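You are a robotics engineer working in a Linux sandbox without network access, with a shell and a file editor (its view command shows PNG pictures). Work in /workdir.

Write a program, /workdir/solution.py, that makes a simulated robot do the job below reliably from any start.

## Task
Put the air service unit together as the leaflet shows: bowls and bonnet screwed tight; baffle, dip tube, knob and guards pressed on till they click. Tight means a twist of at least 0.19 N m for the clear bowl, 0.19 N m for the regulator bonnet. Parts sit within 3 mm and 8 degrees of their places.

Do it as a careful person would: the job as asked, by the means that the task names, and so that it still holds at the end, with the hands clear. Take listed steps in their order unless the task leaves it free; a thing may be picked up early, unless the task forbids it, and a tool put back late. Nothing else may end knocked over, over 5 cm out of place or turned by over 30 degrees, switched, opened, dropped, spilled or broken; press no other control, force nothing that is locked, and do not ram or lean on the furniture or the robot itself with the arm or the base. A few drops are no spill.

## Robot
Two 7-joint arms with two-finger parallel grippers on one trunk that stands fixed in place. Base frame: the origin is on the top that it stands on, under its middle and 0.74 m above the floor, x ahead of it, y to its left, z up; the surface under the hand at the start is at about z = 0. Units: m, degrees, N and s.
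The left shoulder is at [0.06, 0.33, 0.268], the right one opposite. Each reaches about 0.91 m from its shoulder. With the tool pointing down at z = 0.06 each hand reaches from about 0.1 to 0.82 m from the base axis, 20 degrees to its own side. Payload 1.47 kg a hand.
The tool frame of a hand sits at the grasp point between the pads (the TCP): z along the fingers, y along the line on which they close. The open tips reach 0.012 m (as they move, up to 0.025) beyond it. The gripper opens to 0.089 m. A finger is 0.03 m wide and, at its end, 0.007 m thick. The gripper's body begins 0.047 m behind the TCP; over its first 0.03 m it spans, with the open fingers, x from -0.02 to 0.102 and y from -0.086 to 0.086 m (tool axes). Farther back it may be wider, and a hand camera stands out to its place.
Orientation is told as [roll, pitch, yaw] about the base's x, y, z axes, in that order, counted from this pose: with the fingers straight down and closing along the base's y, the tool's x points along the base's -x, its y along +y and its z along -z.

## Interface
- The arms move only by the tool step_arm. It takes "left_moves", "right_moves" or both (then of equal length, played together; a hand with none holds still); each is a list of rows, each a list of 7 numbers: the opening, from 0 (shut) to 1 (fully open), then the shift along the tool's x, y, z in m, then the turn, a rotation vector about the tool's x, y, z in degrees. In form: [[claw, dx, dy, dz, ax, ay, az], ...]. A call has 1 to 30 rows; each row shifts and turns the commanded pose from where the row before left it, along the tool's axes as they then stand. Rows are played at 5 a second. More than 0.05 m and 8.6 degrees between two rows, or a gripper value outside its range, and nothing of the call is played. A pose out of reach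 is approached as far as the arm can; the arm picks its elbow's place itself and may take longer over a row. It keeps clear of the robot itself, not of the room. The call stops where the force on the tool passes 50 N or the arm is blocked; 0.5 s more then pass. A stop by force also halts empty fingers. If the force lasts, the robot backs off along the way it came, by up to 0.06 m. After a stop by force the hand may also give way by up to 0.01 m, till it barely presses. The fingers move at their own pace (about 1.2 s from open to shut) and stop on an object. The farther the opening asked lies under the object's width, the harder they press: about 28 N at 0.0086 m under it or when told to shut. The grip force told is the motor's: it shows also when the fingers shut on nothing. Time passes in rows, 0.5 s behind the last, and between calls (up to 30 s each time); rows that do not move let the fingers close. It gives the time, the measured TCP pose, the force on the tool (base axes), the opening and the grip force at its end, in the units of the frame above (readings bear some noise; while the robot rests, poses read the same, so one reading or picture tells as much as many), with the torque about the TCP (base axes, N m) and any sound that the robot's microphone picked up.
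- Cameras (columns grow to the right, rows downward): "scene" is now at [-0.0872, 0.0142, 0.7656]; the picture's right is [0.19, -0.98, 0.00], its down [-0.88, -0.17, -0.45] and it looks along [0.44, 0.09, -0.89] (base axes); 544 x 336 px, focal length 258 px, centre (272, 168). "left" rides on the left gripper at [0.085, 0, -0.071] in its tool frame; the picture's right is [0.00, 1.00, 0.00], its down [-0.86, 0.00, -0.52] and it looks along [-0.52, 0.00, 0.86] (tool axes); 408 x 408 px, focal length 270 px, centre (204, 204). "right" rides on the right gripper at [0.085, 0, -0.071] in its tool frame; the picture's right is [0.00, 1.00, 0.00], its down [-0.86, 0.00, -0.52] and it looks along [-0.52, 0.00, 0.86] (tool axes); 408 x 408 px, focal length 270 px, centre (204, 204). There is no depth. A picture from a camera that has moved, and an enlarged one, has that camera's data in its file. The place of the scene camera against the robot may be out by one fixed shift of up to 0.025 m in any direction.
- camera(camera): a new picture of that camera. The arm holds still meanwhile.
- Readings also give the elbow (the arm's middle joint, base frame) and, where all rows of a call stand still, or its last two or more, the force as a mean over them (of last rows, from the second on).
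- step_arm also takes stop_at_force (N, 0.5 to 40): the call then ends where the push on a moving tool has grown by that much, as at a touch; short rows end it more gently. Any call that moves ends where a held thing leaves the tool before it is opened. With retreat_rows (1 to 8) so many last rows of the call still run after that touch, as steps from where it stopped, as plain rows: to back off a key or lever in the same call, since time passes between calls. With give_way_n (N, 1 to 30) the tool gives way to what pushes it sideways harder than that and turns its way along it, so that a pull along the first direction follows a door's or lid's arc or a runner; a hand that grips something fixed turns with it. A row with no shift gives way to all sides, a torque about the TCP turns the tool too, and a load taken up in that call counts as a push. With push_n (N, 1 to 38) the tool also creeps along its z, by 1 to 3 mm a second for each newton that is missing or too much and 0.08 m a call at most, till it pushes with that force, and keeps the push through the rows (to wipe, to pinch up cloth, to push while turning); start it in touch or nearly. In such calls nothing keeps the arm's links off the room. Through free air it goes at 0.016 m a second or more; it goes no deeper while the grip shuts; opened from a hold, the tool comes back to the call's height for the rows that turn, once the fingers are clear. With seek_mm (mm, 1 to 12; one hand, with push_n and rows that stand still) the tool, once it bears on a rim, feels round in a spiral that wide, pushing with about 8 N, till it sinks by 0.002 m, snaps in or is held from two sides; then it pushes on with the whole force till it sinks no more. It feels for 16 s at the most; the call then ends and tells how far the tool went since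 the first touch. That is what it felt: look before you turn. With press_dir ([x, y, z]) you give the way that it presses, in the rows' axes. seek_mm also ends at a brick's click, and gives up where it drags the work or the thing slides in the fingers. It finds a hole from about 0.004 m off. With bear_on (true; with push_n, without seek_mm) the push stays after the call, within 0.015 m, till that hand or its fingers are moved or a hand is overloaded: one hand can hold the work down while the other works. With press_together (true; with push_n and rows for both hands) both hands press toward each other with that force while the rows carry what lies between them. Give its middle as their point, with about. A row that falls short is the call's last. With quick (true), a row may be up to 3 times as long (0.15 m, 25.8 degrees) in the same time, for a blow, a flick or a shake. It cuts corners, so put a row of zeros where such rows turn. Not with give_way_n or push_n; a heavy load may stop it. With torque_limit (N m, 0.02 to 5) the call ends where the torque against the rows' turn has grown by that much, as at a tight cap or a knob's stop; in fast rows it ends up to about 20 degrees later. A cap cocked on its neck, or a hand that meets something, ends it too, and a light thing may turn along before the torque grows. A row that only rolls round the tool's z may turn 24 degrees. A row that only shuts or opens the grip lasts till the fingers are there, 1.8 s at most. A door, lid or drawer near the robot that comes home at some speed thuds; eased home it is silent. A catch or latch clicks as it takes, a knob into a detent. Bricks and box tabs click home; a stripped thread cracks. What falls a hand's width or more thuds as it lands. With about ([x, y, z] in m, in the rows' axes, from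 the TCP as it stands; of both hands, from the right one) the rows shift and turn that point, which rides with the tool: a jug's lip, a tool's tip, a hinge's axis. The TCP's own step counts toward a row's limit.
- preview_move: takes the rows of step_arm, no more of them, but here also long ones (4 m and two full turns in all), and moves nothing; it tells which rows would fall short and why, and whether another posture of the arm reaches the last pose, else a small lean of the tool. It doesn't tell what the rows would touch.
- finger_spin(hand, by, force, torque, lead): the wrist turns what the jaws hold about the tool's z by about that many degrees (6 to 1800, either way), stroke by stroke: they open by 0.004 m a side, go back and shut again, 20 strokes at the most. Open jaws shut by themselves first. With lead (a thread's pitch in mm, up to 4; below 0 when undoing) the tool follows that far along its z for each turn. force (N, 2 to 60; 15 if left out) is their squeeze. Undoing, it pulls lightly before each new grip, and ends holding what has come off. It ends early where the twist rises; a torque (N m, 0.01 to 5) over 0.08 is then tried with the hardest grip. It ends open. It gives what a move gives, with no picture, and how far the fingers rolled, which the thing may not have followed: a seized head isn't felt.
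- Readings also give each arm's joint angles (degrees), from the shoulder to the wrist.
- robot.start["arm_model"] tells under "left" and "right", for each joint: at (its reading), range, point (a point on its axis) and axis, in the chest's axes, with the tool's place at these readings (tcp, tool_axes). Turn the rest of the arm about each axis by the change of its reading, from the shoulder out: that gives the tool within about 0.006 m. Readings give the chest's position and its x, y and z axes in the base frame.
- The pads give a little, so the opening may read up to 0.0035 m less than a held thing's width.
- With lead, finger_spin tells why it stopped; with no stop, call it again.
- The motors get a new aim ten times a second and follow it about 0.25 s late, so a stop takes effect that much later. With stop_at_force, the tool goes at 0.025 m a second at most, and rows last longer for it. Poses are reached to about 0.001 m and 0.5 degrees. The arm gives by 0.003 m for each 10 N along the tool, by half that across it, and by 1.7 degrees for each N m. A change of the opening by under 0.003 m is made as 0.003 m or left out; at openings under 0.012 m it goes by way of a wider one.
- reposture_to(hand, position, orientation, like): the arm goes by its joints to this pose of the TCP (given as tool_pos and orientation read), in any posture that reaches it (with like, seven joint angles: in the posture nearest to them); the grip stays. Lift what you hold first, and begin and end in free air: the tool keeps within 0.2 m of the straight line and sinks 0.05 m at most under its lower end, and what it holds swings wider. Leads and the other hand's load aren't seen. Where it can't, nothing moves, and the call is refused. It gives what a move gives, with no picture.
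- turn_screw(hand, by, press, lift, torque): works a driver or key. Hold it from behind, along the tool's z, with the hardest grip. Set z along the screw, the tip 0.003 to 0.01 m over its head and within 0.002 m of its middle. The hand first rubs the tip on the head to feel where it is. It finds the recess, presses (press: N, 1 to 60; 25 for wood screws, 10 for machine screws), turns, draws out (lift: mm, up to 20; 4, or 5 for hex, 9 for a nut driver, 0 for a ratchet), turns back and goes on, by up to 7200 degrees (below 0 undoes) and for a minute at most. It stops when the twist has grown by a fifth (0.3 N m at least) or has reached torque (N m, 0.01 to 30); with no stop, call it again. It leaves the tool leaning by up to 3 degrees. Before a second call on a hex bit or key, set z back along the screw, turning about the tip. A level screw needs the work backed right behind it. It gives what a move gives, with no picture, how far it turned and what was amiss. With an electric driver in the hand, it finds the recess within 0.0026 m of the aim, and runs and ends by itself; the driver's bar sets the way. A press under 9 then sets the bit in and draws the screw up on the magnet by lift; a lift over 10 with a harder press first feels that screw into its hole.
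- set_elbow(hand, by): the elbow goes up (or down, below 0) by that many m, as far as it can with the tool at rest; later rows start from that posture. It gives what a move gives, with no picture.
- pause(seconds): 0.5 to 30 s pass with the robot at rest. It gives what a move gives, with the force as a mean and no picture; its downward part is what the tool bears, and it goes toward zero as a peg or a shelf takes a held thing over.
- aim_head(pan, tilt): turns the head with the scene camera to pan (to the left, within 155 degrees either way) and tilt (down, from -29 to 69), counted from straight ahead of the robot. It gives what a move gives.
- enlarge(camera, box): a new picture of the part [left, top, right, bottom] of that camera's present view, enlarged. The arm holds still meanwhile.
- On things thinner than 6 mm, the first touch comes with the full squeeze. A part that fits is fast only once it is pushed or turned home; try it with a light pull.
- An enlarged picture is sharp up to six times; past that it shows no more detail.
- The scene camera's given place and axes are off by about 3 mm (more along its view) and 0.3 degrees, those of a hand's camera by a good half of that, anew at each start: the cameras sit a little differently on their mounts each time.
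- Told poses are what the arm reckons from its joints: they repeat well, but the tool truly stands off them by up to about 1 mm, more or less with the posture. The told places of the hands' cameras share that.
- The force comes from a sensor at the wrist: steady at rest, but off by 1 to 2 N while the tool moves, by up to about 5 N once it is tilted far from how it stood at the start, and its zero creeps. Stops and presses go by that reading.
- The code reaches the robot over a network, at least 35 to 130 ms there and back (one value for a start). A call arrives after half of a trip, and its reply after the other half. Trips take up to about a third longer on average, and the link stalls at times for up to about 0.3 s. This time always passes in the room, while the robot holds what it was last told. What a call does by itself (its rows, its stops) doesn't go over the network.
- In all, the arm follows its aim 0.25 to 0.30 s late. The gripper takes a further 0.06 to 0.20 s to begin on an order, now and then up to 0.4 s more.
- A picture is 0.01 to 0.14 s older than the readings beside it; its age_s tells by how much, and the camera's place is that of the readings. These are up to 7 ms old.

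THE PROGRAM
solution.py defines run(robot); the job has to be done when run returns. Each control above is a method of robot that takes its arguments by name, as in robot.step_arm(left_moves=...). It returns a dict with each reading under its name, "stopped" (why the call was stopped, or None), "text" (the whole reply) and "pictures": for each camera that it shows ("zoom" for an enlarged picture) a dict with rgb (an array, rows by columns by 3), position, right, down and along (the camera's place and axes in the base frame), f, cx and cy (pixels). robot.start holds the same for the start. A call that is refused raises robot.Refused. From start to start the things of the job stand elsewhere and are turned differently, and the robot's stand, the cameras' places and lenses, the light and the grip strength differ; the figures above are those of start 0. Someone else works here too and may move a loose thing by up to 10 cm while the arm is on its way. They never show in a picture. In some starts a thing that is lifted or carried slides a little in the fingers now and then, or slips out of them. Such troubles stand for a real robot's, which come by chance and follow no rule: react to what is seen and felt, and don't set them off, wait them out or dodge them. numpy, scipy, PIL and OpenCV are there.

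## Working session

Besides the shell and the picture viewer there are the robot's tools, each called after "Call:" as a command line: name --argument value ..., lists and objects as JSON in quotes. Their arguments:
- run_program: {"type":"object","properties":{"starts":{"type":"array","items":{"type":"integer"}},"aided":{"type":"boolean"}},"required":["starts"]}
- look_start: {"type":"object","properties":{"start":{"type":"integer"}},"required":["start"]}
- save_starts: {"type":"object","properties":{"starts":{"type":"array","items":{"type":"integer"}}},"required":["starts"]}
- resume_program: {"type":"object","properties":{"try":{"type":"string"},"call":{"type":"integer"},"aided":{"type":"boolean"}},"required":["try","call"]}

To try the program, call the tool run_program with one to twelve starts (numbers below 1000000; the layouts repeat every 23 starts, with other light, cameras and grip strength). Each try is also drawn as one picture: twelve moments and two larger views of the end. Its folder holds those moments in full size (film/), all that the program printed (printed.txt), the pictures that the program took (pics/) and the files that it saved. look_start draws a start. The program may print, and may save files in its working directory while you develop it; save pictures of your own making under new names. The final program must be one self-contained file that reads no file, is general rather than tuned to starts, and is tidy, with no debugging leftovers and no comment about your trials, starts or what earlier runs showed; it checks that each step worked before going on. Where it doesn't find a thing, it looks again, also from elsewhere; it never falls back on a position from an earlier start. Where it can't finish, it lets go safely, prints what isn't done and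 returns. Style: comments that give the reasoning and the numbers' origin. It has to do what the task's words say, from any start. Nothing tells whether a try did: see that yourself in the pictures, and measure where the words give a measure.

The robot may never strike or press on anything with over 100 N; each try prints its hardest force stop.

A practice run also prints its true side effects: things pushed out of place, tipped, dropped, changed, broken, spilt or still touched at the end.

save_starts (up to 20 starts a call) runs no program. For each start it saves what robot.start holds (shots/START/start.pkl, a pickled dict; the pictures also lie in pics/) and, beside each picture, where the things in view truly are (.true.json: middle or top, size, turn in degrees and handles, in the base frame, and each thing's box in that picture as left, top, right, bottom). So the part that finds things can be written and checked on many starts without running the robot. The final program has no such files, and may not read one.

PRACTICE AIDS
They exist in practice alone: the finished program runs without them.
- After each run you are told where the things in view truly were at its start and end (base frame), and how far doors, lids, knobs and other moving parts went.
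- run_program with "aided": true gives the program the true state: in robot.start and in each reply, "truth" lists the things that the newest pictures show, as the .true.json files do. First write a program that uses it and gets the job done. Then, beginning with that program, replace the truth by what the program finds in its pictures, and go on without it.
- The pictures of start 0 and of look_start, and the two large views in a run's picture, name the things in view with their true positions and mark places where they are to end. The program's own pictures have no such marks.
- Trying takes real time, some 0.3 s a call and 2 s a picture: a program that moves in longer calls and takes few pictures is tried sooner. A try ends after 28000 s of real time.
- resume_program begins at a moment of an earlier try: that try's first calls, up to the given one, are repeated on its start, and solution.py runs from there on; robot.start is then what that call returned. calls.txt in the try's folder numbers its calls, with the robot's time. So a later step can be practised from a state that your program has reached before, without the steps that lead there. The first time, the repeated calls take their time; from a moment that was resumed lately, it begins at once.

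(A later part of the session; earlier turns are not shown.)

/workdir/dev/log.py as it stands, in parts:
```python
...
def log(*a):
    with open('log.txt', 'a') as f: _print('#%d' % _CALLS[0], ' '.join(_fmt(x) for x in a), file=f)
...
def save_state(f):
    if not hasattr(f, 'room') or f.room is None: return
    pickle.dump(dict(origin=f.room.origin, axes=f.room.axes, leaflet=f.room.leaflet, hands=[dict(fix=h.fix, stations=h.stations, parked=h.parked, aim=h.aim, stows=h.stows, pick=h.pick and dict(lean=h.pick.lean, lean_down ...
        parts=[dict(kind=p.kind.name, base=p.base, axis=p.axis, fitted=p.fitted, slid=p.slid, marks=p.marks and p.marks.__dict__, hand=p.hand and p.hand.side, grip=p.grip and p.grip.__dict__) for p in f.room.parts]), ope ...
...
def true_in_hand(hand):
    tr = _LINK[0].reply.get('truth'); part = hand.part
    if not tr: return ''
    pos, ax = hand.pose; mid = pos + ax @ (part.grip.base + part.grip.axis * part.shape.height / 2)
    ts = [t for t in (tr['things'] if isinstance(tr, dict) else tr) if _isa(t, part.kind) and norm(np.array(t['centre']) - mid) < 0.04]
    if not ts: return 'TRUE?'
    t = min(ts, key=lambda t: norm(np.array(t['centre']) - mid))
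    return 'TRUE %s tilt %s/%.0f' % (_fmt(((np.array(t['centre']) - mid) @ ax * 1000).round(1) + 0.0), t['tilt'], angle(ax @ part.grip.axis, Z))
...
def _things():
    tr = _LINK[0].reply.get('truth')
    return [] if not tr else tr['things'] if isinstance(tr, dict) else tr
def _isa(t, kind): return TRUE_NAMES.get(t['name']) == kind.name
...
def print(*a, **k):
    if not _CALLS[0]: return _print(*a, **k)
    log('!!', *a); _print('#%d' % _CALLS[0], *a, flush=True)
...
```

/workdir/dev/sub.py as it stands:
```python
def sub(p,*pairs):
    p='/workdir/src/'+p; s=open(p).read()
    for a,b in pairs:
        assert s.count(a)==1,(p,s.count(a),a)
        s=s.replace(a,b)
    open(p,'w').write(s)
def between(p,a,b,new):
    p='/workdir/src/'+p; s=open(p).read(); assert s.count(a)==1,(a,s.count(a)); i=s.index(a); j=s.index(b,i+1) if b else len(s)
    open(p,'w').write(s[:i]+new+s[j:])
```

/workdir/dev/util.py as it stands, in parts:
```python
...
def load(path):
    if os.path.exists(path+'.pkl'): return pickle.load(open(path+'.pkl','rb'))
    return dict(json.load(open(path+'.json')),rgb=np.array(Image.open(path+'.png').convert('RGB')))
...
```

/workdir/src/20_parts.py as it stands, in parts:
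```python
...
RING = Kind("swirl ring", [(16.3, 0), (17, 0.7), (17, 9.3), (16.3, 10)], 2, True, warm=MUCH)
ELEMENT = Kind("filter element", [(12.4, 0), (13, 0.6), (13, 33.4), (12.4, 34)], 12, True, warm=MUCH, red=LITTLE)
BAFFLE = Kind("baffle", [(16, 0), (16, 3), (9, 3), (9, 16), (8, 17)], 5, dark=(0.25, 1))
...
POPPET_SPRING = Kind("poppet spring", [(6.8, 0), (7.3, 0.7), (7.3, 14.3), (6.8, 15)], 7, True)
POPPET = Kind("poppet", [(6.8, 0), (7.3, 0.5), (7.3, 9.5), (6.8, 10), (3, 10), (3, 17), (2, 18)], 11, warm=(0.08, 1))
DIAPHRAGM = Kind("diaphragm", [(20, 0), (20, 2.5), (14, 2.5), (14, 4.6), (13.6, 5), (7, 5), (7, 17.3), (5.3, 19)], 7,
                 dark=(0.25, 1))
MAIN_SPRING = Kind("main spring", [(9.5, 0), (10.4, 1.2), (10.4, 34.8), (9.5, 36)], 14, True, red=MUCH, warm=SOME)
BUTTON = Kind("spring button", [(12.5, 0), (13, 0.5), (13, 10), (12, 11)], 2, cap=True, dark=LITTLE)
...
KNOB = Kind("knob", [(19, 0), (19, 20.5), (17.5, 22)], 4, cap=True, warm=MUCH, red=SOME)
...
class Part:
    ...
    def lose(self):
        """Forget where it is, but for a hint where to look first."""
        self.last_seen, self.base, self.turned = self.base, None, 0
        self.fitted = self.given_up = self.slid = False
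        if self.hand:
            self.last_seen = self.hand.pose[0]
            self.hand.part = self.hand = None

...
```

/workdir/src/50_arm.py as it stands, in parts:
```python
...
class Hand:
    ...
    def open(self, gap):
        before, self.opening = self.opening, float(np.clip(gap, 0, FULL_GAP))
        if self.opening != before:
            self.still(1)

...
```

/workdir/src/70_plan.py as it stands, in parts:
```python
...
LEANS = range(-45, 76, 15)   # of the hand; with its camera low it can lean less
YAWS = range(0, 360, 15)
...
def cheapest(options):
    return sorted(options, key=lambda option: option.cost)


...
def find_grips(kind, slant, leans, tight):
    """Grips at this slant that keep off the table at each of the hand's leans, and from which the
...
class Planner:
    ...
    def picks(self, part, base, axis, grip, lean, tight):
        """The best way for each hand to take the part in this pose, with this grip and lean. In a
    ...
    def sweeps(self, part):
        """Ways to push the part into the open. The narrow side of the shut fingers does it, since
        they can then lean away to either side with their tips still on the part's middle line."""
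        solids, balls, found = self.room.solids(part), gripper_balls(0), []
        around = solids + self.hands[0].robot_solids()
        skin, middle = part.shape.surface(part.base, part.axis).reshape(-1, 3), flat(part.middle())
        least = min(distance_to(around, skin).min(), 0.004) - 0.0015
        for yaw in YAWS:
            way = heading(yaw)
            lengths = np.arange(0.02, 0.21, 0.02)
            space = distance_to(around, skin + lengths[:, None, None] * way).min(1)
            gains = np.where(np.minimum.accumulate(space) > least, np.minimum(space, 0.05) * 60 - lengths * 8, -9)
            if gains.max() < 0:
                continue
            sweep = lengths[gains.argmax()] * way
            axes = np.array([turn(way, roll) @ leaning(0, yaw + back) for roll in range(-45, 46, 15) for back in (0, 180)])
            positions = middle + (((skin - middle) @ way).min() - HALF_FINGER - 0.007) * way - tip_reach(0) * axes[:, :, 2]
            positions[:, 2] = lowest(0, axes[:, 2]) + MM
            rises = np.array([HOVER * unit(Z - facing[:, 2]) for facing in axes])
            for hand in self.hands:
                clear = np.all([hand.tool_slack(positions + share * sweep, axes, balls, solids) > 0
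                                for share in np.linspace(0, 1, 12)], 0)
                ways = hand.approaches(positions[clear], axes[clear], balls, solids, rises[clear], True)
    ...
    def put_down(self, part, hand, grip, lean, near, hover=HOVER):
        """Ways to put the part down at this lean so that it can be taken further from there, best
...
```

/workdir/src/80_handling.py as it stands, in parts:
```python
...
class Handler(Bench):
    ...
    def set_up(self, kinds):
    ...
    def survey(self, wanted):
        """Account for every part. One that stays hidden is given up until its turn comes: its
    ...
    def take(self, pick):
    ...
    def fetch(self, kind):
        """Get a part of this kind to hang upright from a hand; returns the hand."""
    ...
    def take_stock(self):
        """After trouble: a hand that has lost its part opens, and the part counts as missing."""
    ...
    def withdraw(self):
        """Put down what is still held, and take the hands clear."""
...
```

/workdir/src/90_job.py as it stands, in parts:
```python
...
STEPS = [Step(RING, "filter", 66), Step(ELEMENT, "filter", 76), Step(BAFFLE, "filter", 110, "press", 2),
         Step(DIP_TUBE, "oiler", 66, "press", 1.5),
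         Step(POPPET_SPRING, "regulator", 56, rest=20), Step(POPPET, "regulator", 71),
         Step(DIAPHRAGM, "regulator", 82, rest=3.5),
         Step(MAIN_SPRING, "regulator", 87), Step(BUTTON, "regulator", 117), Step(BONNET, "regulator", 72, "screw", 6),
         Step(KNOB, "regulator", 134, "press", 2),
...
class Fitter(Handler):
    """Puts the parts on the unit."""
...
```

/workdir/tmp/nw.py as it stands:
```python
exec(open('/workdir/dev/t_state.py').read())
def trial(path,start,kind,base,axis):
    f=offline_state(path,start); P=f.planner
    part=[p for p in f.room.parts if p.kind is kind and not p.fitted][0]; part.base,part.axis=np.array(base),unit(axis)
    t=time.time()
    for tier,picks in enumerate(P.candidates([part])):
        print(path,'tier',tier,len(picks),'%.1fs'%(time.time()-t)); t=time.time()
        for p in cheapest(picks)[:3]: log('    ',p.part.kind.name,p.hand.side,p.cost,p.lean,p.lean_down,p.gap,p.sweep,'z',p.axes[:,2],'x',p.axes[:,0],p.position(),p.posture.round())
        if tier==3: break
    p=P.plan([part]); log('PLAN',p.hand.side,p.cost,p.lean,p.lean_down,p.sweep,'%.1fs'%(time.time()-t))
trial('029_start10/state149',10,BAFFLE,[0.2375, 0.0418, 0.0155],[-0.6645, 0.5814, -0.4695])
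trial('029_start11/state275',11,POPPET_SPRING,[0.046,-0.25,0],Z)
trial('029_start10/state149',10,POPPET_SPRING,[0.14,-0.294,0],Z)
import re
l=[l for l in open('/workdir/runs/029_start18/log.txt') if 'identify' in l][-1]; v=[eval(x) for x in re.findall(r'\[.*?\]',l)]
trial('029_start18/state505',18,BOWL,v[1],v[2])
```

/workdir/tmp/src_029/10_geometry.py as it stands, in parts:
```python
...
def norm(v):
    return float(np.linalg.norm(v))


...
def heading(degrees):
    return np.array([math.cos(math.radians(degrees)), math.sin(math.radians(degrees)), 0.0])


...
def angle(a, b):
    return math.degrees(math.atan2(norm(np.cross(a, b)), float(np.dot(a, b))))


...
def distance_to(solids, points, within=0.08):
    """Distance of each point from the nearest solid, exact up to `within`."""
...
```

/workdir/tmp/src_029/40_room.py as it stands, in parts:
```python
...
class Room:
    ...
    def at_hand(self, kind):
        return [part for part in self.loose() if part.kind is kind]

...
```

```bash
cd /workdir && cat > tmp/ed.py <<'EOF'
exec(open('/workdir/dev/sub.py').read())
sub('70_plan.py',
("""        least = min(distance_to(around, skin).min(), 0.004) - 0.0015
        for yaw in YAWS:
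            way = heading(yaw)
            lengths = np.arange(0.02, 0.21, 0.02)
            space = distance_to(around, skin + lengths[:, None, None] * way).min(1)
            gains = np.where(np.minimum.accumulate(space) > least, np.minimum(space, 0.05) * 60 - lengths * 8, -9)
            if gains.max() < 0:
                continue
""","""        for yaw in YAWS:
            way, lengths = heading(yaw), np.arange(0, 0.25, 0.02)
            space = distance_to(around, skin + lengths[:, None, None] * way, 0.05).min(1)
            open_way = np.minimum.accumulate(space) > min(space[0], 0.004) - 0.0015
            gains = open_way * ((space - space[0]) * 60 - lengths * 6)
            if gains.max() < 0.1:
                continue
"""))
EOF
python3 tmp/ed.py && cat > dev/e15.py <<'EOF'
def which_start(robot):
    for n in range(20):
        s = pickle.load(open('/workdir/shots/%d/start.pkl' % n, 'rb'))
        if norm(np.array(s['right_tool_pos']) - robot.start['right_tool_pos']) + norm(np.array(s['left_tool_pos']) - robot.start['left_tool_pos']) < 0.001: return n
def lay(f, kind, by):
    for attempt in range(4):
        try:
            f.survey(kind); part = f.room.at_hand(kind)[0]; now = round(angle(part.axis, Z)); picks = []
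            for lean in LEANS:
                for sense in (1, -1):
                    down = lean - sense * by
                    for grip in find_grips(kind, lean + sense * now, (lean, down), False) if -50 < down < 80 else []:
                        for p in f.planner.picks(part, part.base, part.axis, grip, lean, False): p.lean_down = down; picks.append(p)
            if not picks: print('LAY no pick', kind.name, now, by); return
            p = cheapest(picks)[0]; log('LAY', kind.name, now, by, p.lean, p.lean_down); f.take(p)
            on = f.planner.onward; f.planner.onward = lambda *a: [p]
            try:
                while p.hand.part: f.put_down(p.hand)
            finally: del f.planner.onward
            if part.base is not None: part.lose()
            f.survey(kind); print('LAID', kind.name, round(angle(part.axis, Z)), [t['tilt'] for t in _things() if _isa(t, kind)]); return
        except Trouble as t:
            print('lay:', t); f.take_stock(); f.withdraw()
def topple(robot, jobs):
    f = Fitter(robot); f.set_up([s.kind for s in STEPS])
    for kind, *bys in jobs:
        for by in bys: lay(f, kind, by)
        for attempt in range(6):
            save_state(f)
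            try:
                h = f.fetch(kind); print('FETCHED', kind.name, true_in_hand(h)); f.withdraw(); break
            except Trouble as t: print(kind.name, t); f.take_stock()
_full = run
def run(robot):
    n = which_start(robot)
    jobs = {1: [(BAFFLE, 80), (POPPET, 62), (KNOB, 75, 45)], 2: [(DIAPHRAGM, 85), (POPPET_SPRING, 60), (RING, 84)], 4: [(BUTTON, 78, 40), (MAIN_SPRING, 50), (ELEMENT, 60)],
            6: [(BAFFLE, 80, 45), (BUTTON, 78), (POPPET_SPRING, 60)], 8: [(DIAPHRAGM, 85, 42), (POPPET, 62), (RING, 84)]}
    if n not in jobs: return _full(robot)
    try: topple(robot, jobs[n])
    except Exception as e:
        import traceback; log(traceback.format_exc()); print('ENDED BY', repr(e))
EOF
./build.sh dev/log.py && python3 tmp/nw.py | grep -A2 "tier 3" | cut -c1-200;  ./build.sh dev/log.py dev/e15.py
```

```text
2280 solution.py
029_start10/state149 tier 3 0 0.0s
PLAN right 4.3522 -15 59 None 0.7s
029_start11/state275 tier 0 0 0.0s
--
029_start11/state275 tier 3 16 1.0s
     poppet spring left 2.1009 0 None 0 [0.12, 0.0, 0.0] z [0.0, -0.5, -0.866] x [-1.0, 0.0, -0.0] [0.0157, -0.2375, 0.0268] [55.0, 17.0, 35.0, 131.0, -58.0, 9.0, -39.0]
     poppet spring left 2.1539 0 None 0 [0.12, 0.0, 0.0] z [0.0, -0.5, -0.866] x [-1.0, 0.0, -0.0] [0.0157, -0.2375, 0.0268] [25.0, 35.0, 70.0, 128.0, -83.0, 28.0, -25.0]
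--
029_start10/state149 tier 3 154 1.5s
     poppet spring right -0.8547 0 None 0 [0.0259, -0.0966, 0.0] z [-0.683, -0.183, -0.7071] x [-0.2588, 0.9659, -0.0] [0.1492, -0.2602, 0.024] [23.0, -11.0, 0.0, 154.0, 6.0, 81.0, -85.0]
     poppet spring left -0.8124 0 None 0 [0.0259, -0.0966, 0.0] z [-0.683, -0.183, -0.7071] x [0.2588, -0.9659, 0.0] [0.1492, -0.2602, 0.024] [63.0, 39.0, 0.0, 89.0, 47.0, 71.0, -35.0]
--
029_start18/state505 tier 3 18 1.2s
     bowl left -0.2450 0 None 0 [-0.0, -0.24, 0.0] z [-0.5, 0.0, -0.866] x [-0.0, -1.0, 0.0] [0.3727, 0.1715, 0.0268] [19.0, 13.0, 0.0, 120.0, 10.0, 76.0, -75.0]
     bowl left -0.1281 0 None 0 [-0.0, -0.24, 0.0] z [-0.5, 0.0, -0.866] x [0.0, 1.0, -0.0] [0.3727, 0.1715, 0.0268] [19.0, 13.0, 0.0, 120.0, 10.0, 76.0, 105.0]
2321 solution.py
```

Call:
run_program --starts '[1,2,4,6,8,10,11,18,19]' --aided true

```text
start 1: the program ran to its end; ended at 439 s after 342 calls; force stops 0; side effects: none; picture: runs/030_start1/film.png
truly, at the start (base frame, m): swirl ring middle [0.444, 0.126, 0.005], turned 136.0 degrees; filter element middle [0.231, 0.245, 0.017], turned -8.0 degrees; poppet spring middle [0.49, -0.34, 0.008], turned -66.0 degrees; brass poppet middle [0.368, -0.414, 0.009], turned 42.0 degrees; regulator diaphragm middle [0.261, 0.074, 0.01], turned 53.0 degrees; main spring middle [0.11, -0.014, 0.018], turned -66.0 degrees; spring button middle [0.423, -0.122, 0.006], turned -125.0 degrees; filter baffle middle [0.386, 0.337, 0.009], turned 111.0 degrees; clear bowl middle [0.419, 0.024, 0.022], turned 75.0 degrees; bowl guard middle [0.472, 0.22, 0.026], turned -63.0 degrees; clear bowl middle [0.234, -0.068, 0.022], turned -67.0 degrees; bowl guard middle [0.237, 0.17, 0.026],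 turned -128.0 degrees; regulator knob middle [0.431, -0.25, 0.011], turned -159.0 degrees; dip tube middle [0.427, -0.344, 0.009], turned -119.0 degrees; leaflet middle [0.627, -0.06, 0.133], turned -90.0 degrees
truly, at the end (base frame, m): swirl ring middle [0.444, 0.126, 0.005], turned 136.0 degrees; filter element middle [0.231, 0.245, 0.017], turned -8.0 degrees; poppet spring middle [0.49, -0.34, 0.008], turned -66.0 degrees; brass poppet middle [0.439, -0.56, 0.009], turned 107.0 degrees; regulator diaphragm middle [0.261, 0.074, 0.01], turned 53.0 degrees; main spring middle [0.11, -0.014, 0.018], turned -66.0 degrees; spring button middle [0.423, -0.122, 0.006], turned -125.0 degrees; filter baffle middle [0.358, 0.401, 0.009], turned 45.0 degrees; clear bowl middle [0.419, 0.024, 0.022], turned 75.0 degrees; bowl guard middle [0.472, 0.22, 0.026], turned -63.0 degrees; clear bowl middle [0.234, -0.068, 0.022], turned -67.0 degrees; bowl guard middle [0.237, 0.17, 0.026], turned -128.0 degrees; regulator bonnet middle [0.159, -0.473, 0.021], turned 174.0 degrees; regulator knob middle [0.318, -0.46, 0.011], turned -66.0 degrees; dip tube middle [0.427, -0.344, 0.009], turned -119.0 degrees
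#119 LAID baffle 118 [120]
#150 FETCHED baffle TRUE [0.2, 0.3, -0.3] tilt 0/0
#181 LAID poppet 90 [90]
#213 FETCHED poppet TRUE [0.2, -0.3, 0.2] tilt 0/0
#229 lay: things are not where they seemed to be
#259 LAID knob 90 [90]
#282 LAID knob 180 [180]
#333 FETCHED knob TRUE [0.6, 0.0, -0.2] tilt 0/0

start 2: the program ran to its end; ended at 488 s after 370 calls; force stops 0; side effects: none; picture: runs/030_start2/film.png
truly, at the start (base frame, m): swirl ring middle [0.136, 0.213, 0.005], turned -44.0 degrees; filter element middle [0.282, -0.032, 0.017], turned -115.0 degrees; poppet spring middle [0.344, -0.194, 0.008], turned -20.0 degrees; brass poppet middle [0.435, -0.031, 0.009], turned -40.0 degrees; regulator diaphragm middle [0.109, -0.13, 0.01], turned 117.0 degrees; main spring middle [0.384, -0.326, 0.018], turned -172.0 degrees; spring button middle [0.329, -0.476, 0.006], turned -101.0 degrees; filter baffle middle [0.265, 0.229, 0.009], turned 142.0 degrees; clear bowl middle [0.228, 0.333, 0.022], turned 105.0 degrees; bowl guard middle [0.422, 0.186, 0.026], turned -12.0 degrees; clear bowl middle [0.16, -0.013, 0.022], turned 60.0 degrees; bowl guard middle [0.459, 0.384, 0.026], turned 18.0 degrees; regulator bonnet middle [0.243, -0.322, 0.021], turned 69.0 degrees; regulator knob middle [0.422, -0.183, 0.011], turned -39.0 degrees; dip tube middle [0.456, -0.377, 0.009], turned -113.0 degrees; leaflet middle [0.627, -0.01, 0.133], turned -90.0 degrees
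truly, at the end (base frame, m): swirl ring middle [0.199, 0.131, 0.005], turned -44.0 degrees; filter element middle [0.282, -0.032, 0.017], turned -115.0 degrees; poppet spring middle [0.338, -0.25, 0.008], turned 45.0 degrees; brass poppet middle [0.435, -0.031, 0.009], turned -40.0 degrees; regulator diaphragm middle [0.149, -0.136, 0.011], turned -129.0 degrees; main spring middle [0.384, -0.326, 0.018], turned -172.0 degrees; spring button middle [0.329, -0.476, 0.006], turned -101.0 degrees; filter baffle middle [0.265, 0.229, 0.009], turned 142.0 degrees; clear bowl middle [0.228, 0.333, 0.022], turned 105.0 degrees; bowl guard middle [0.422, 0.186, 0.026], turned -12.0 degrees; clear bowl middle [0.16, -0.013, 0.022], turned 60.0 degrees; bowl guard middle [0.459, 0.384, 0.026], turned 18.0 degrees; regulator bonnet middle [0.243, -0.322, 0.021], turned 69.0 degrees; regulator knob middle [0.422, -0.183, 0.011], turned -39.0 degrees; dip tube middle [0.456, -0.377, 0.009], turned -113.0 degrees
#125 LAID diaphragm 131 [130]
#138 diaphragm the fingers did not close on the diaphragm as they should
#158 diaphragm the fingers did not close on the diaphragm as they should
#175 diaphragm the fingers did not close on the diaphragm as they should
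#194 diaphragm the fingers did not close on the diaphragm as they should
#214 diaphragm the fingers did not close on the diaphragm as they should
#233 diaphragm the fingers did not close on the diaphragm as they should
#267 LAID poppet spring 0 [90]
#279 poppet spring the fingers did not close on the poppet spring as they should
#317 FETCHED poppet spring TRUE [0.6, -0.5, -0.1] tilt 180/0
#326 LAY no pick swirl ring 0 84
#359 FETCHED swirl ring TRUE [0.4, -0.4, -0.2] tilt 0/0

start 4: the program ran to its end; ended at 454 s after 335 calls; force stops 0; side effects: none; picture: runs/030_start4/film.png
truly, at the start (base frame, m): swirl ring middle [0.457, 0.374, 0.005], turned -6.0 degrees; filter element middle [0.225, 0.021, 0.017], turned 47.0 degrees; poppet spring middle [0.265, 0.175, 0.008], turned -53.0 degrees; regulator diaphragm middle [0.141, -0.156, 0.01], turned -132.0 degrees; main spring middle [0.327, -0.203, 0.018], turned 45.0 degrees; spring button middle [0.426, -0.116, 0.006], turned 12.0 degrees; filter baffle middle [0.429, 0.231, 0.009], turned 1.0 degrees; clear bowl middle [0.467, 0.072, 0.022], turned 22.0 degrees; bowl guard middle [0.349, 0.392, 0.026], turned -171.0 degrees; clear bowl middle [0.13, 0.014, 0.022], turned -6.0 degrees; bowl guard middle [0.256, 0.285, 0.026], turned -153.0 degrees; regulator bonnet middle [0.35, -0.331, 0.021], turned 159.0 degrees; regulator knob middle [0.473, -0.2, 0.011], turned 35.0 degrees; dip tube middle [0.532, -0.324, 0.009], turned -136.0 degrees; leaflet middle [0.627, 0.04, 0.133], turned -90.0 degrees
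truly, at the end (base frame, m): swirl ring middle [0.457, 0.374, 0.005], turned -6.0 degrees; filter element middle [0.438, 0.521, 0.017], turned -78.0 degrees; brass poppet middle [0.209, -0.082, 0.009], turned 48.0 degrees; regulator diaphragm middle [0.141, -0.156, 0.01], turned -132.0 degrees; main spring middle [0.299, -0.22, 0.018], turned -30.0 degrees; spring button middle [0.518, -0.459, 0.006], turned 44.0 degrees; filter baffle middle [0.429, 0.231, 0.009], turned 1.0 degrees; clear bowl middle [0.467, 0.072, 0.022], turned 22.0 degrees; bowl guard middle [0.349, 0.392, 0.026], turned -171.0 degrees; clear bowl middle [0.13, 0.014, 0.022], turned -6.0 degrees; bowl guard middle [0.256, 0.285, 0.026], turned -153.0 degrees; regulator bonnet middle [0.35, -0.331, 0.021], turned 159.0 degrees; regulator knob middle [0.473, -0.2, 0.011], turned 35.0 degrees; dip tube middle [0.532, -0.324, 0.009], turned -136.0 degrees
#111 LAID spring button 180 [180]
#119 lay: things are not where they seemed to be
#147 LAID spring button 180 [180]
#196 FETCHED spring button TRUE [0.2, -0.3, 0.3] tilt 0/0
#227 LAID main spring 90 [90]
#261 FETCHED main spring TRUE [0.8, -0.2, 0.1] tilt 180/0
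#295 LAID filter element 90 [90]
#326 FETCHED filter element TRUE [0.1, 0.3, -0.1] tilt 0/0

start 6: the program ran to its end; ended at 419 s after 318 calls; force stops 1, the hardest at 50 N; side effects: none; picture: runs/030_start6/film.png
truly, at the start (base frame, m): swirl ring middle [0.216, 0.072, 0.005], turned -161.0 degrees; filter element middle [0.392, 0.044, 0.017], turned -73.0 degrees; poppet spring middle [0.367, -0.431, 0.008], turned 122.0 degrees; brass poppet middle [0.224, -0.1, 0.009], turned -60.0 degrees; regulator diaphragm middle [0.371, -0.515, 0.01], turned 104.0 degrees; main spring middle [0.212, -0.328, 0.018], turned -72.0 degrees; spring button middle [0.194, -0.265, 0.006], turned -62.0 degrees; filter baffle middle [0.142, 0.143, 0.009], turned -151.0 degrees; clear bowl middle [0.199, -0.165, 0.022], turned 121.0 degrees; bowl guard middle [0.285, 0.407, 0.026], turned -106.0 degrees; clear bowl middle [0.087, -0.144, 0.022], turned 56.0 degrees; bowl guard middle [0.31, 0.16, 0.026], turned -103.0 degrees; regulator bonnet middle [0.279, -0.408, 0.021], turned 125.0 degrees; regulator knob middle [0.328, -0.318, 0.011], turned 63.0 degrees; dip tube middle [0.414, -0.127, 0.009], turned -159.0 degrees; leaflet middle [0.568, -0.141, 0.133], turned -89.0 degrees
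truly, at the end (base frame, m): swirl ring middle [0.216, 0.072, 0.005], turned -161.0 degrees; filter element middle [0.392, 0.044, 0.017], turned -73.0 degrees; poppet spring middle [0.503, -0.552, 0.007], turned 29.0 degrees; brass poppet middle [0.224, -0.1, 0.009], turned -60.0 degrees; regulator diaphragm middle [0.371, -0.515, 0.01], turned 104.0 degrees; main spring middle [0.212, -0.328, 0.018], turned -72.0 degrees; spring button middle [0.248, -0.61, 0.006], turned -32.0 degrees; filter baffle middle [0.568, 0.231, 0.009], turned 99.0 degrees; clear bowl middle [0.199, -0.165, 0.022], turned 121.0 degrees; bowl guard middle [0.285, 0.407, 0.026], turned -106.0 degrees; clear bowl middle [0.087, -0.144, 0.022], turned 56.0 degrees; bowl guard middle [0.31, 0.16, 0.026], turned -103.0 degrees; regulator bonnet middle [0.279, -0.408, 0.021], turned 125.0 degrees; regulator knob middle [0.328, -0.318, 0.011], turned 63.0 degrees; dip tube middle [0.414, -0.127, 0.009], turned -159.0 degrees
#114 LAID baffle 118 [119]
#141 LAID baffle 118 [180]
#146 baffle things are not where they seemed to be
#199 FETCHED baffle TRUE [0.3, -0.3, -0.4] tilt 0/0
#208 LAY no pick spring button 0 78
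#238 FETCHED spring button TRUE [0.5, -0.5, 0.0] tilt 0/0
#270 LAID poppet spring 0 [90]
#281 poppet spring the fingers did not close on the poppet spring as they should
#293 poppet spring things are not where they seemed to be
#309 FETCHED poppet spring TRUE [-5.2, 0.0, -0.3] tilt 89/0

start 8: the program ran to its end; ended at 445 s after 350 calls; force stops 0; side effects: none; picture: runs/030_start8/film.png
truly, at the start (base frame, m): swirl ring middle [0.215, 0.269, 0.005], turned 42.0 degrees; filter element middle [0.417, 0.085, 0.017], turned 66.0 degrees; poppet spring middle [0.267, -0.21, 0.008], turned 80.0 degrees; brass poppet middle [0.294, -0.383, 0.009], turned 147.0 degrees; regulator diaphragm middle [0.108, -0.13, 0.01], turned 19.0 degrees; main spring middle [0.329, -0.259, 0.018], turned -51.0 degrees; spring button middle [0.426, -0.277, 0.006], turned 139.0 degrees; filter baffle middle [0.465, 0.147, 0.009], turned 126.0 degrees; clear bowl middle [0.405, 0.36, 0.022], turned 180.0 degrees; bowl guard middle [0.368, 0.242, 0.026], turned 140.0 degrees; clear bowl middle [0.145, 0.006, 0.022], turned 36.0 degrees; bowl guard middle [0.26, 0.401, 0.026], turned -65.0 degrees; regulator bonnet middle [0.425, -0.04, 0.021], turned -128.0 degrees; regulator knob middle [0.246, 0.002, 0.011], turned -116.0 degrees; dip tube middle [0.474, -0.343, 0.009], turned 102.0 degrees; leaflet middle [0.627, 0.04, 0.133], turned -90.0 degrees
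truly, at the end (base frame, m): swirl ring middle [0.218, 0.14, 0.005], turned 12.0 degrees; filter element middle [0.417, 0.085, 0.017], turned 66.0 degrees; poppet spring middle [0.267, -0.21, 0.008], turned 80.0 degrees; brass poppet middle [0.357, -0.419, 0.009], turned -157.0 degrees; regulator diaphragm middle [0.193, -0.134, 0.011], turned -85.0 degrees; main spring middle [0.329, -0.259, 0.018], turned -51.0 degrees; spring button middle [0.426, -0.277, 0.006], turned 139.0 degrees; filter baffle middle [0.465, 0.147, 0.009], turned 126.0 degrees; clear bowl middle [0.405, 0.36, 0.022], turned 180.0 degrees; bowl guard middle [0.368, 0.242, 0.026], turned 140.0 degrees; clear bowl middle [0.145, 0.006, 0.022], turned 36.0 degrees; bowl guard middle [0.26, 0.401, 0.026], turned -65.0 degrees; regulator bonnet middle [0.425, -0.04, 0.021], turned -128.0 degrees; regulator knob middle [0.246, 0.002, 0.011], turned -116.0 degrees; dip tube middle [0.474, -0.343, 0.009], turned 102.0 degrees
#117 LAID diaphragm 131 [130]
#130 lay: the fingers did not close on the diaphragm as they should
#141 lay: things are not where they seemed to be
#154 lay: the fingers did not close on the diaphragm as they should
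#170 lay: the fingers did not close on the diaphragm as they should
#188 diaphragm the fingers did not close on the diaphragm as they should
#205 diaphragm the fingers did not close on the diaphragm as they should
#223 diaphragm the fingers did not close on the diaphragm as they should
#240 diaphragm the fingers did not close on the diaphragm as they should
#250 diaphragm things are not where they seemed to be
#260 diaphragm the fingers did not close on the diaphragm as they should
#287 LAID poppet 90 [90]
#319 FETCHED poppet TRUE [1.5, 0.3, -0.3] tilt 0/0
#327 LAY no pick swirl ring 0 84
#340 FETCHED swirl ring TRUE [0.8, 0.9, 0.2] tilt 0/0

start 10: the program ran to its end; ended at 1278 s after 737 calls; force stops 0; side effects: none; picture: runs/030_start10/film.png
truly, at the start (base frame, m): swirl ring middle [0.265, -0.011, 0.005], turned -117.0 degrees; filter element middle [0.362, 0.288, 0.017], turned -45.0 degrees; regulator diaphragm middle [0.476, -0.195, 0.01], turned 109.0 degrees; main spring middle [0.105, -0.058, 0.018], turned 152.0 degrees; spring button middle [0.465, -0.273, 0.006], turned 156.0 degrees; filter baffle middle [0.229, 0.052, 0.009], turned 32.0 degrees; clear bowl middle [0.482, 0.367, 0.022], turned 25.0 degrees; bowl guard middle [0.44, 0.198, 0.026], turned 163.0 degrees; clear bowl middle [0.471, -0.039, 0.022], turned -48.0 degrees; bowl guard middle [0.247, 0.317, 0.026], turned 71.0 degrees; regulator bonnet middle [0.277, -0.222, 0.021], turned 91.0 degrees; regulator knob middle [0.37, -0.397, 0.011], turned 85.0 degrees; dip tube middle [0.389, -0.179, 0.009], turned 37.0 degrees; leaflet middle [0.627, 0.04, 0.133], turned -90.0 degrees
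truly, at the end (base frame, m): 
#221 poppet spring: the hand was held up on its way to the poppet spring
#231 poppet spring: the robot won't move its left arm that way
#322 poppet: the poppet slipped out of the fingers
#643 guard: the guard slipped out of the fingers
#732 The unit is put together.

start 11: the program ran to its end; ended at 1315 s after 730 calls; force stops 0; side effects: none; picture: runs/030_start11/film.png
truly, at the start (base frame, m): filter element middle [0.154, 0.182, 0.017], turned -5.0 degrees; regulator diaphragm middle [0.046, -0.143, 0.01], turned 73.0 degrees; main spring middle [0.289, -0.183, 0.018], turned -44.0 degrees; spring button middle [0.312, -0.37, 0.006], turned 94.0 degrees; clear bowl middle [0.376, 0.316, 0.022], turned -11.0 degrees; bowl guard middle [0.304, 0.474, 0.026], turned -165.0 degrees; clear bowl middle [0.39, 0.066, 0.022], turned -46.0 degrees; bowl guard middle [0.22, 0.35, 0.026], turned -168.0 degrees; regulator bonnet middle [0.474, -0.252, 0.021], turned 26.0 degrees; regulator knob middle [0.408, -0.165, 0.011], turned 53.0 degrees; dip tube middle [0.24, 0.062, 0.009], turned 71.0 degrees; leaflet middle [0.577, 0.09, 0.133], turned -90.0 degrees
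truly, at the end (base frame, m): filter baffle middle [0.298, 0.178, 0.119], turned -16.0 degrees; clear bowl middle [0.298, 0.002, 0.106], turned 22.0 degrees; bowl guard middle [0.298, 0.178, 0.088], turned -120.0 degrees; clear bowl middle [0.298, 0.178, 0.106], turned -173.0 degrees; bowl guard middle [0.298, 0.002, 0.088], turned -16.0 degrees; regulator bonnet middle [0.298, 0.09, 0.11], turned 7.0 degrees; regulator knob middle [0.298, 0.09, 0.145], turned 113.0 degrees; dip tube middle [0.298, 0.002, 0.096], turned -76.0 degrees
#728 The unit is put together.

start 18: the program ran to its end; ended at 1252 s after 716 calls; force stops 0; side effects: none; picture: runs/030_start18/film.png
truly, at the start (base frame, m): swirl ring middle [0.065, 0.091, 0.005], turned -4.0 degrees; filter element middle [0.463, 0.451, 0.017], turned -109.0 degrees; regulator diaphragm middle [0.434, 0.088, 0.01], turned -45.0 degrees; main spring middle [0.438, -0.319, 0.018], turned 111.0 degrees; spring button middle [0.172, -0.245, 0.006], turned -60.0 degrees; filter baffle middle [0.142, 0.262, 0.009], turned 32.0 degrees; clear bowl middle [0.36, 0.099, 0.022], turned 91.0 degrees; bowl guard middle [0.422, 0.288, 0.026], turned -177.0 degrees; clear bowl middle [0.444, -0.19, 0.022], turned -73.0 degrees; bowl guard middle [0.219, 0.379, 0.026], turned -3.0 degrees; regulator bonnet middle [0.254, -0.29, 0.021], turned 6.0 degrees; regulator knob middle [0.369, -0.031, 0.011], turned 2.0 degrees; dip tube middle [0.431, -0.073, 0.009], turned -64.0 degrees; leaflet middle [0.577, 0.09, 0.133], turned -90.0 degrees
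truly, at the end (base frame, m): filter baffle middle [0.298, 0.178, 0.119], turned 1.0 degrees; clear bowl middle [0.298, 0.002, 0.106], turned -163.0 degrees; bowl guard middle [0.298, 0.002, 0.088], turned 122.0 degrees; clear bowl middle [0.298, 0.178, 0.106], turned 108.0 degrees; bowl guard middle [0.298, 0.178, 0.088], turned 105.0 degrees; regulator bonnet middle [0.298, 0.09, 0.11], turned 53.0 degrees; regulator knob middle [0.298, 0.09, 0.145], turned -12.0 degrees; dip tube middle [0.298, 0.002, 0.096], turned -43.0 degrees
#295 poppet: things are not where they seemed to be
#711 The unit is put together.

start 19: the program ran to its end; ended at 1174 s after 674 calls; force stops 0; side effects: none; picture: runs/030_start19/film.png
truly, at the start (base frame, m): swirl ring middle [0.293, 0.278, 0.005], turned -40.0 degrees; filter element middle [0.421, 0.5, 0.017], turned -28.0 degrees; poppet spring middle [0.376, -0.275, 0.008], turned 45.0 degrees; brass poppet middle [0.464, -0.296, 0.009], turned 169.0 degrees; regulator diaphragm middle [0.456, 0.1, 0.01], turned -48.0 degrees; main spring middle [0.489, -0.075, 0.018], turned -40.0 degrees; spring button middle [0.238, -0.009, 0.006], turned -91.0 degrees; filter baffle middle [0.153, 0.044, 0.009], turned 64.0 degrees; clear bowl middle [0.418, 0.357, 0.022], turned 106.0 degrees; bowl guard middle [0.161, 0.252, 0.026], turned 149.0 degrees; clear bowl middle [0.252, -0.289, 0.022], turned -38.0 degrees; bowl guard middle [0.428, 0.186, 0.026], turned -44.0 degrees; regulator bonnet middle [0.546, -0.376, 0.021], turned -161.0 degrees; regulator knob middle [0.573, -0.267, 0.011], turned -116.0 degrees; dip tube middle [0.262, -0.397, 0.009], turned -141.0 degrees; leaflet middle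 [0.627, 0.04, 0.133], turned -90.0 degrees
truly, at the end (base frame, m): filter baffle middle [0.348, 0.128, 0.119], turned 75.0 degrees; clear bowl middle [0.348, 0.128, 0.106], turned -158.0 degrees; bowl guard middle [0.348, -0.048, 0.088], turned 90.0 degrees; clear bowl middle [0.348, -0.048, 0.106], turned 110.0 degrees; bowl guard middle [0.348, 0.128, 0.088], turned 45.0 degrees; regulator bonnet middle [0.348, 0.04, 0.11], turned 180.0 degrees; regulator knob middle [0.348, 0.04, 0.145], turned -25.0 degrees; dip tube middle [0.348, -0.048, 0.096], turned 167.0 degrees
#420 knob: things are not where they seemed to be
#673 The unit is put together.
```

```bash
cd /workdir; grep -h "gripped diaphragm" runs/030_start[28]/log.txt | cut -c1-160; echo == 6; grep -B7 -A5 -m1 "limit at 50" runs/030_start6/log.txt | cut -c1-330; echo == 10; grep -E "^#(21[0-9]|22[0-9]|23[0-9]|24[0-9]|25[0-5]) " runs/030_start10/log.txt | cut -c1-300 | head -50; grep -h -A3 "lowered diaph" runs/030_start1[0189]/log.txt | grep "lowered\|sits\|eased" | cut -c1-150
```

```text
#109 gripped diaphragm 10.0000 14.0000 16.9 [0.3334, -0.5132, -0.0464] [0.5, 0.4, 0.4]
#136 gripped diaphragm 29.3000 40.0000 20.2 [0.3874, -0.392, 0.2953] [-0.1, 0.2, 0.1]
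#156 gripped diaphragm 32.4000 40.0000 5.1 [-0.6512, 0.1234, 0.2377] [-0.1, 0.6, 0.0]
#173 gripped diaphragm 32.4000 40.0000 5.9 [0.3213, 0.6339, 0.1953] [0.1, 0.7, 0.4]
#192 gripped diaphragm 32.4000 40.0000 11.3 [0.5454, -0.4256, 0.9141] [0.0, 1.6, 3.0]
#212 gripped diaphragm 33.1000 40.0000 0.1 [-0.3613, 0.061, 0.9679] [0.0, 0.8, -0.2]
#231 gripped diaphragm 32.0000 40.0000 3.6 [0.344, 0.9317, 0.8452] [-0.1, 0.9, 0.8]
#101 gripped diaphragm 10.0000 14.0000 14.1 [0.0297, 0.1344, -0.0464] [1.0, -1.4, 1.0]
#128 gripped diaphragm 32.4000 40.0000 4.4 [1.27, 0.71, -0.33] [0.5, 0.2, 0.4]
#152 gripped diaphragm 32.8000 40.0000 4.2 [-0.622, 0.7007, 0.251] [0.6, 0.6, 0.0]
#168 gripped diaphragm 32.0000 40.0000 2.4 [0.5709, -0.6987, 0.651] [0.3, 0.4, 0.5]
#186 gripped diaphragm 32.0000 40.0000 3.6 [-0.3645, 0.9466, 0.3377] [1.3, -1.1, 0.5]
#203 gripped diaphragm 32.4000 40.0000 6.0 [0.6739, 0.6552, 0.2953] [0.2, 0.5, 3.2]
#221 gripped diaphragm 32.4000 40.0000 2.6 [0.1542, -0.1099, 0.1377] [0.9, -0.7, 0.9]
#238 gripped diaphragm 32.8000 40.0000 5.1 [-0.1517, 0.3437, 0.7049] [0.2, 2.2, 2.4]
#258 gripped diaphragm 32.8000 40.0000 3.6 [-0.191, 0.2188, 0.351] [0.6, 0.1, 0.7]
== 6
#264 put down poppet spring [0.61, -0.29, 1.26] [0.2, 0.0, 0.8] TRUE [-0.8, -0.3, 0.1] tilt 60/60
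#270 identify [0.506, -0.4736, 0.01] 0.0100 0.0000 0.7567 poppet spring [0.5086, -0.4752, 0.0] [0.0, 0.0, 1.0]
#270 !! LAID poppet spring 0 [90.0]
#270 plan poppet spring right 0.0549 0 None [0.0, 0.0, 32.67] 14.6000 28.6000 [0.0, 0.0, 0.09] None [-17.97, 8.32, 0.0, 125.44, -0.0, 46.24, -47.95] [-45.9, -42.2, 34.3, 115.4, 22.8, 100.7, -14.6]
#274 second look [0.5086, -0.4752, 0.0075] 0.0105 0.0000 0.7141 poppet spring [0.5024, -0.4808, 0.0073] [0.4669, 0.8843, 0.0]
#275 measure poppet spring [-1.67, 1.36, 0.0] 0.0000 0.4974 [506.92, -473.85, 0.0]
#277 measure poppet spring [0.77, -1.16, 0.0] 0.0000 0.4064 [507.69, -475.01, 0.0]
#279    ~ step_arm 371.9000 [0.5087, -0.477, 0.0388] F [0.3, -0.4, 4.2] gap 0.0000 row 1 (right hand): the force on the tool passed its limit at 50 N (the readings are from after the stop); the commanded pose is now the measured one ['stops so far: 1, the hardest at 50 N']
#279 gripped poppet spring 0.0000 14.6000 1.9 [1.01, -1.99, 6.13] [0.3, -0.4, 4.2]
#280    ~ step_arm 373.6000 [0.509, -0.4769, 0.0385] F [-0.1, -0.2, -0.1] gap 0.0289  ['stops so far: 1, the hardest at 50 N']
#281    ~ step_arm 375.5000 [0.5072, -0.4762, 0.1251] F [-0.4, 0.2, -0.3] gap 0.0289  ['stops so far: 1, the hardest at 50 N']
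#281 !! poppet spring the fingers did not close on the poppet spring as they should
#282    ~ reposture_to 377.0000 [0.5028, -0.4738, 0.2977] F [0.1, 0.0, -0.3] gap 0.0289  ['stops so far: 1, the hardest at 50 N']
== 10
#212 sits dip tube [0.1142, 0.3914, -0.5185] 0.9503 TRUE [0.4616, 0.8785] z[66.0, 126.0] tilt 0
#212 plan poppet spring left 5.8494 45 45 [-12.35, 0.0, 30.93] 14.6000 22.6000 [0.0, 0.0, 0.09] None [68.93, 33.93, 0.0, 96.45, 56.2, 57.21, -116.47] [-0.6, -32.4, 0.0, 118.2, -0.1, 94.1, -0.7]
#218 second look [0.1387, -0.2943, 0.0075] 0.0105 0.0000 0.9226 poppet spring [0.1388, -0.2942, 0.0] [0.0, 0.0, 1.0]
#219 measure poppet spring [0.1708, 0.0695, 0.0] 0.0000 0.7193 [138.89, -294.23, 0.0]
#220    ~ step_arm 257.1000 [0.1508, -0.2874, 0.1059] F [-0.6, 0.0, -0.1] gap 0.0224  ["left hand out of reach, approached as far as the arm can: row 4 (row 4: the arm would meet the robot's body; short by 0.003 m and 0.0 degrees)"]
#221 !! poppet spring: the hand was held up on its way to the poppet spring
#226 identify [0.1393, -0.2936, 0.01] 0.0128 0.0000 0.9191 poppet spring [0.1392, -0.2937, 0.0] [0.0, 0.0, 1.0]
#226 plan poppet spring left 6.1908 60 60 [-16.43, 0.0, 28.92] 14.6000 22.6000 [0.0, 0.0, 0.09] None [62.84, 64.13, 0.0, 49.99, 51.27, 99.02, -124.71] [-0.6, -32.4, 0.0, 118.2, -0.1, 94.1, -0.7]
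#228 REFUSED reposture_to was refused: it found no way there; nothing moved [0.156, -0.2937, 0.1187] [0.0, 60.0, -0.0] [62.84, 64.13, 0.0, 49.99, 51.27, 99.02, -124.71]
#229 REFUSED reposture_to was refused: it found no way there; nothing moved [0.156, -0.2937, 0.1187] [0.0, 60.0, -0.0] [62.84, 64.13, 0.0, 49.99, 51.27, 99.02, -124.71]
#230 REFUSED reposture_to was refused: it found no way there; nothing moved [0.156, -0.2937, 0.1187] [0.0, 60.0, -0.0] [62.84, 64.13, 0.0, 49.99, 51.27, 99.02, -124.71]
#231 REFUSED reposture_to was refused: it found no way there; nothing moved [0.156, -0.2937, 0.1187] [0.0, 60.0, -0.0] [62.84, 64.13, 0.0, 49.99, 51.27, 99.02, -124.71]
#231 !! poppet spring: the robot won't move its left arm that way
#231 plan poppet spring right -0.8673 0 None [-30.24, 4.49, 29.45] 0 0 [0.0333, 0.0089, 0.0831] [0.0259, -0.0966, 0.0] [23.38, -10.81, 0.0, 154.6, 6.0, 80.95, -84.99] [-12.2, -31.0, -0.7, 117.2, -0.1, 93.6, -12.5]
#237 second look [0.1392, -0.2937, 0.0075] 0.0105 0.2168 0.8796 poppet spring [0.1398, -0.2931, 0.0] [0.0, 0.0, 1.0]
#238 measure poppet spring [0.49, 0.7201, 0.0] 0.0000 0.7211 [139.65, -292.93, 0.0]
#240 measure poppet spring [0.13, -1.38, 0.0] 0.0000 0.6667 [139.78, -294.31, 0.0]
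#242 swept poppet spring [0.0259, -0.0966, 0.0] [0.1747, -0.3573, 0.0229] [0.1, -0.2, -0.1]
#247 identify [0.1626, -0.3841, 0.01] 0.0132 0.0000 0.9155 poppet spring [0.1623, -0.3838, 0.0] [0.0, 0.0, 1.0]
#247 plan poppet spring right 2.1777 -30 -30 [15.25, 0.0, 27.23] 14.6000 28.6000 [0.0, 0.0, 0.09] None [-28.94, -38.36, 0.0, 167.75, 0.55, 80.61, 0.85] [-12.2, -31.0, -0.7, 117.2, -0.1, 93.6, -12.5]
#251 second look [0.1623, -0.3838, 0.0075] 0.0105 0.0000 0.8593 poppet spring [0.1628, -0.3841, 0.0] [0.0, 0.0, 1.0]
#252 measure poppet spring [0.3482, -0.0775, 0.0] 0.0000 0.6700 [162.69, -383.85, 0.0]
#254 measure poppet spring [0.3153, -0.0794, 0.0] 0.0000 0.5540 [163.0, -383.93, 0.0]
#386 lowered diaphragm [0.17, 0.37, 1.32] [0.0, -0.7, 0.5] [0.07, 0.02, -0.01]
#390 sits diaphragm [-0.47, -0.65, -1.14] 0.9442 TRUE [0.5301, 0.3786] z[82.0, 101.0] tilt 0
#398 lowered diaphragm [0.41, -0.36, 1.74] [-0.5, 0.6, 0.5] [-0.05, -0.03, 0.0]
#402 sits diaphragm [0.4826, 0.7781, -0.8358] 0.9145 TRUE [0.43, -1.04] z[82.0, 101.0] tilt 0
#356 lowered diaphragm [-0.04, 0.59, 1.31] [0.4, -0.8, 0.3] [0.06, 0.08, 0.0]
#360 sits diaphragm [0.02, -0.25, -1.38] 0.9260 TRUE [-0.1545, 0.6174] z[82.0, 101.0] tilt 0
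#289 lowered diaphragm [0.4703, 0.678, 0.1287] [-0.3, -0.1, 0.9] [-0.04, 0.0, -0.02]
#293 sits diaphragm [1.09, -0.92, -1.62] 0.7417 TRUE [0.436, -0.6554] z[82.0, 101.0] tilt 0
```

```bash
cd /workdir && grep -h "poppet spring" runs/030_start2/log.txt runs/030_start6/log.txt | grep "identify\|second" | cut -c1-200
```

```text
#72 identify [0.3439, -0.1941, 0.01] 0.0113 0.0000 0.8820 poppet spring [0.3446, -0.1954, 0.0] [0.0, 0.0, 1.0]
#246 second look [0.3446, -0.1954, 0.0075] 0.0105 0.0000 0.8850 poppet spring [0.345, -0.1959, 0.0] [0.0, 0.0, 1.0]
#267 identify [0.3346, -0.2452, 0.01] 0.0095 0.0000 0.7770 poppet spring [0.3341, -0.2459, 0.0] [0.0, 0.0, 1.0]
#272 second look [0.3341, -0.2459, 0.0075] 0.0105 0.0000 0.7900 poppet spring [0.3426, -0.2506, 0.0073] [-0.8509, 0.5253, 0.0]
#284 identify [0.3348, -0.2441, 0.01] 0.0096 0.0000 0.7666 poppet spring [0.3415, -0.248, 0.0073] [-0.8708, 0.4916, 0.0]
#289 second look [0.335, -0.2443, 0.0073] 0.0105 0.0000 0.8184 poppet spring [0.3422, -0.2488, 0.0073] [-0.8733, 0.4872, 0.0]
#309 second look [0.3343, -0.249, 0.0075] 0.0105 0.0000 0.8647 poppet spring [0.3309, -0.2453, 0.0] [0.0, 0.0, 1.0]
#71 identify [0.3667, -0.4301, 0.01] 0.0106 0.0000 0.9415 poppet spring [0.3675, -0.43, 0.0] [0.0, 0.0, 1.0]
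#250 second look [0.3675, -0.43, 0.0075] 0.0105 0.0000 0.9446 poppet spring [0.3673, -0.431, 0.0] [0.0, 0.0, 1.0]
#270 identify [0.506, -0.4736, 0.01] 0.0100 0.0000 0.7567 poppet spring [0.5086, -0.4752, 0.0] [0.0, 0.0, 1.0]
#274 second look [0.5086, -0.4752, 0.0075] 0.0105 0.0000 0.7141 poppet spring [0.5024, -0.4808, 0.0073] [0.4669, 0.8843, 0.0]
#285 identify [0.5112, -0.4775, 0.01] 0.0104 0.0000 0.7288 poppet spring [0.5132, -0.479, 0.0] [0.0, 0.0, 1.0]
#289 second look [0.5132, -0.479, 0.0075] 0.0105 0.0000 0.7149 poppet spring [0.5062, -0.4815, 0.0073] [0.8612, 0.5083, 0.0]
#297 identify [0.4801, -0.5546, 0.01] 0.0093 0.0000 0.7541 poppet spring [0.4819, -0.5522, 0.0] [0.0, 0.0, 1.0]
#301 second look [0.4819, -0.5522, 0.0075] 0.0105 0.0000 0.6450 poppet spring [0.4813, -0.5538, 0.0] [0.0, 0.0, 1.0]
```

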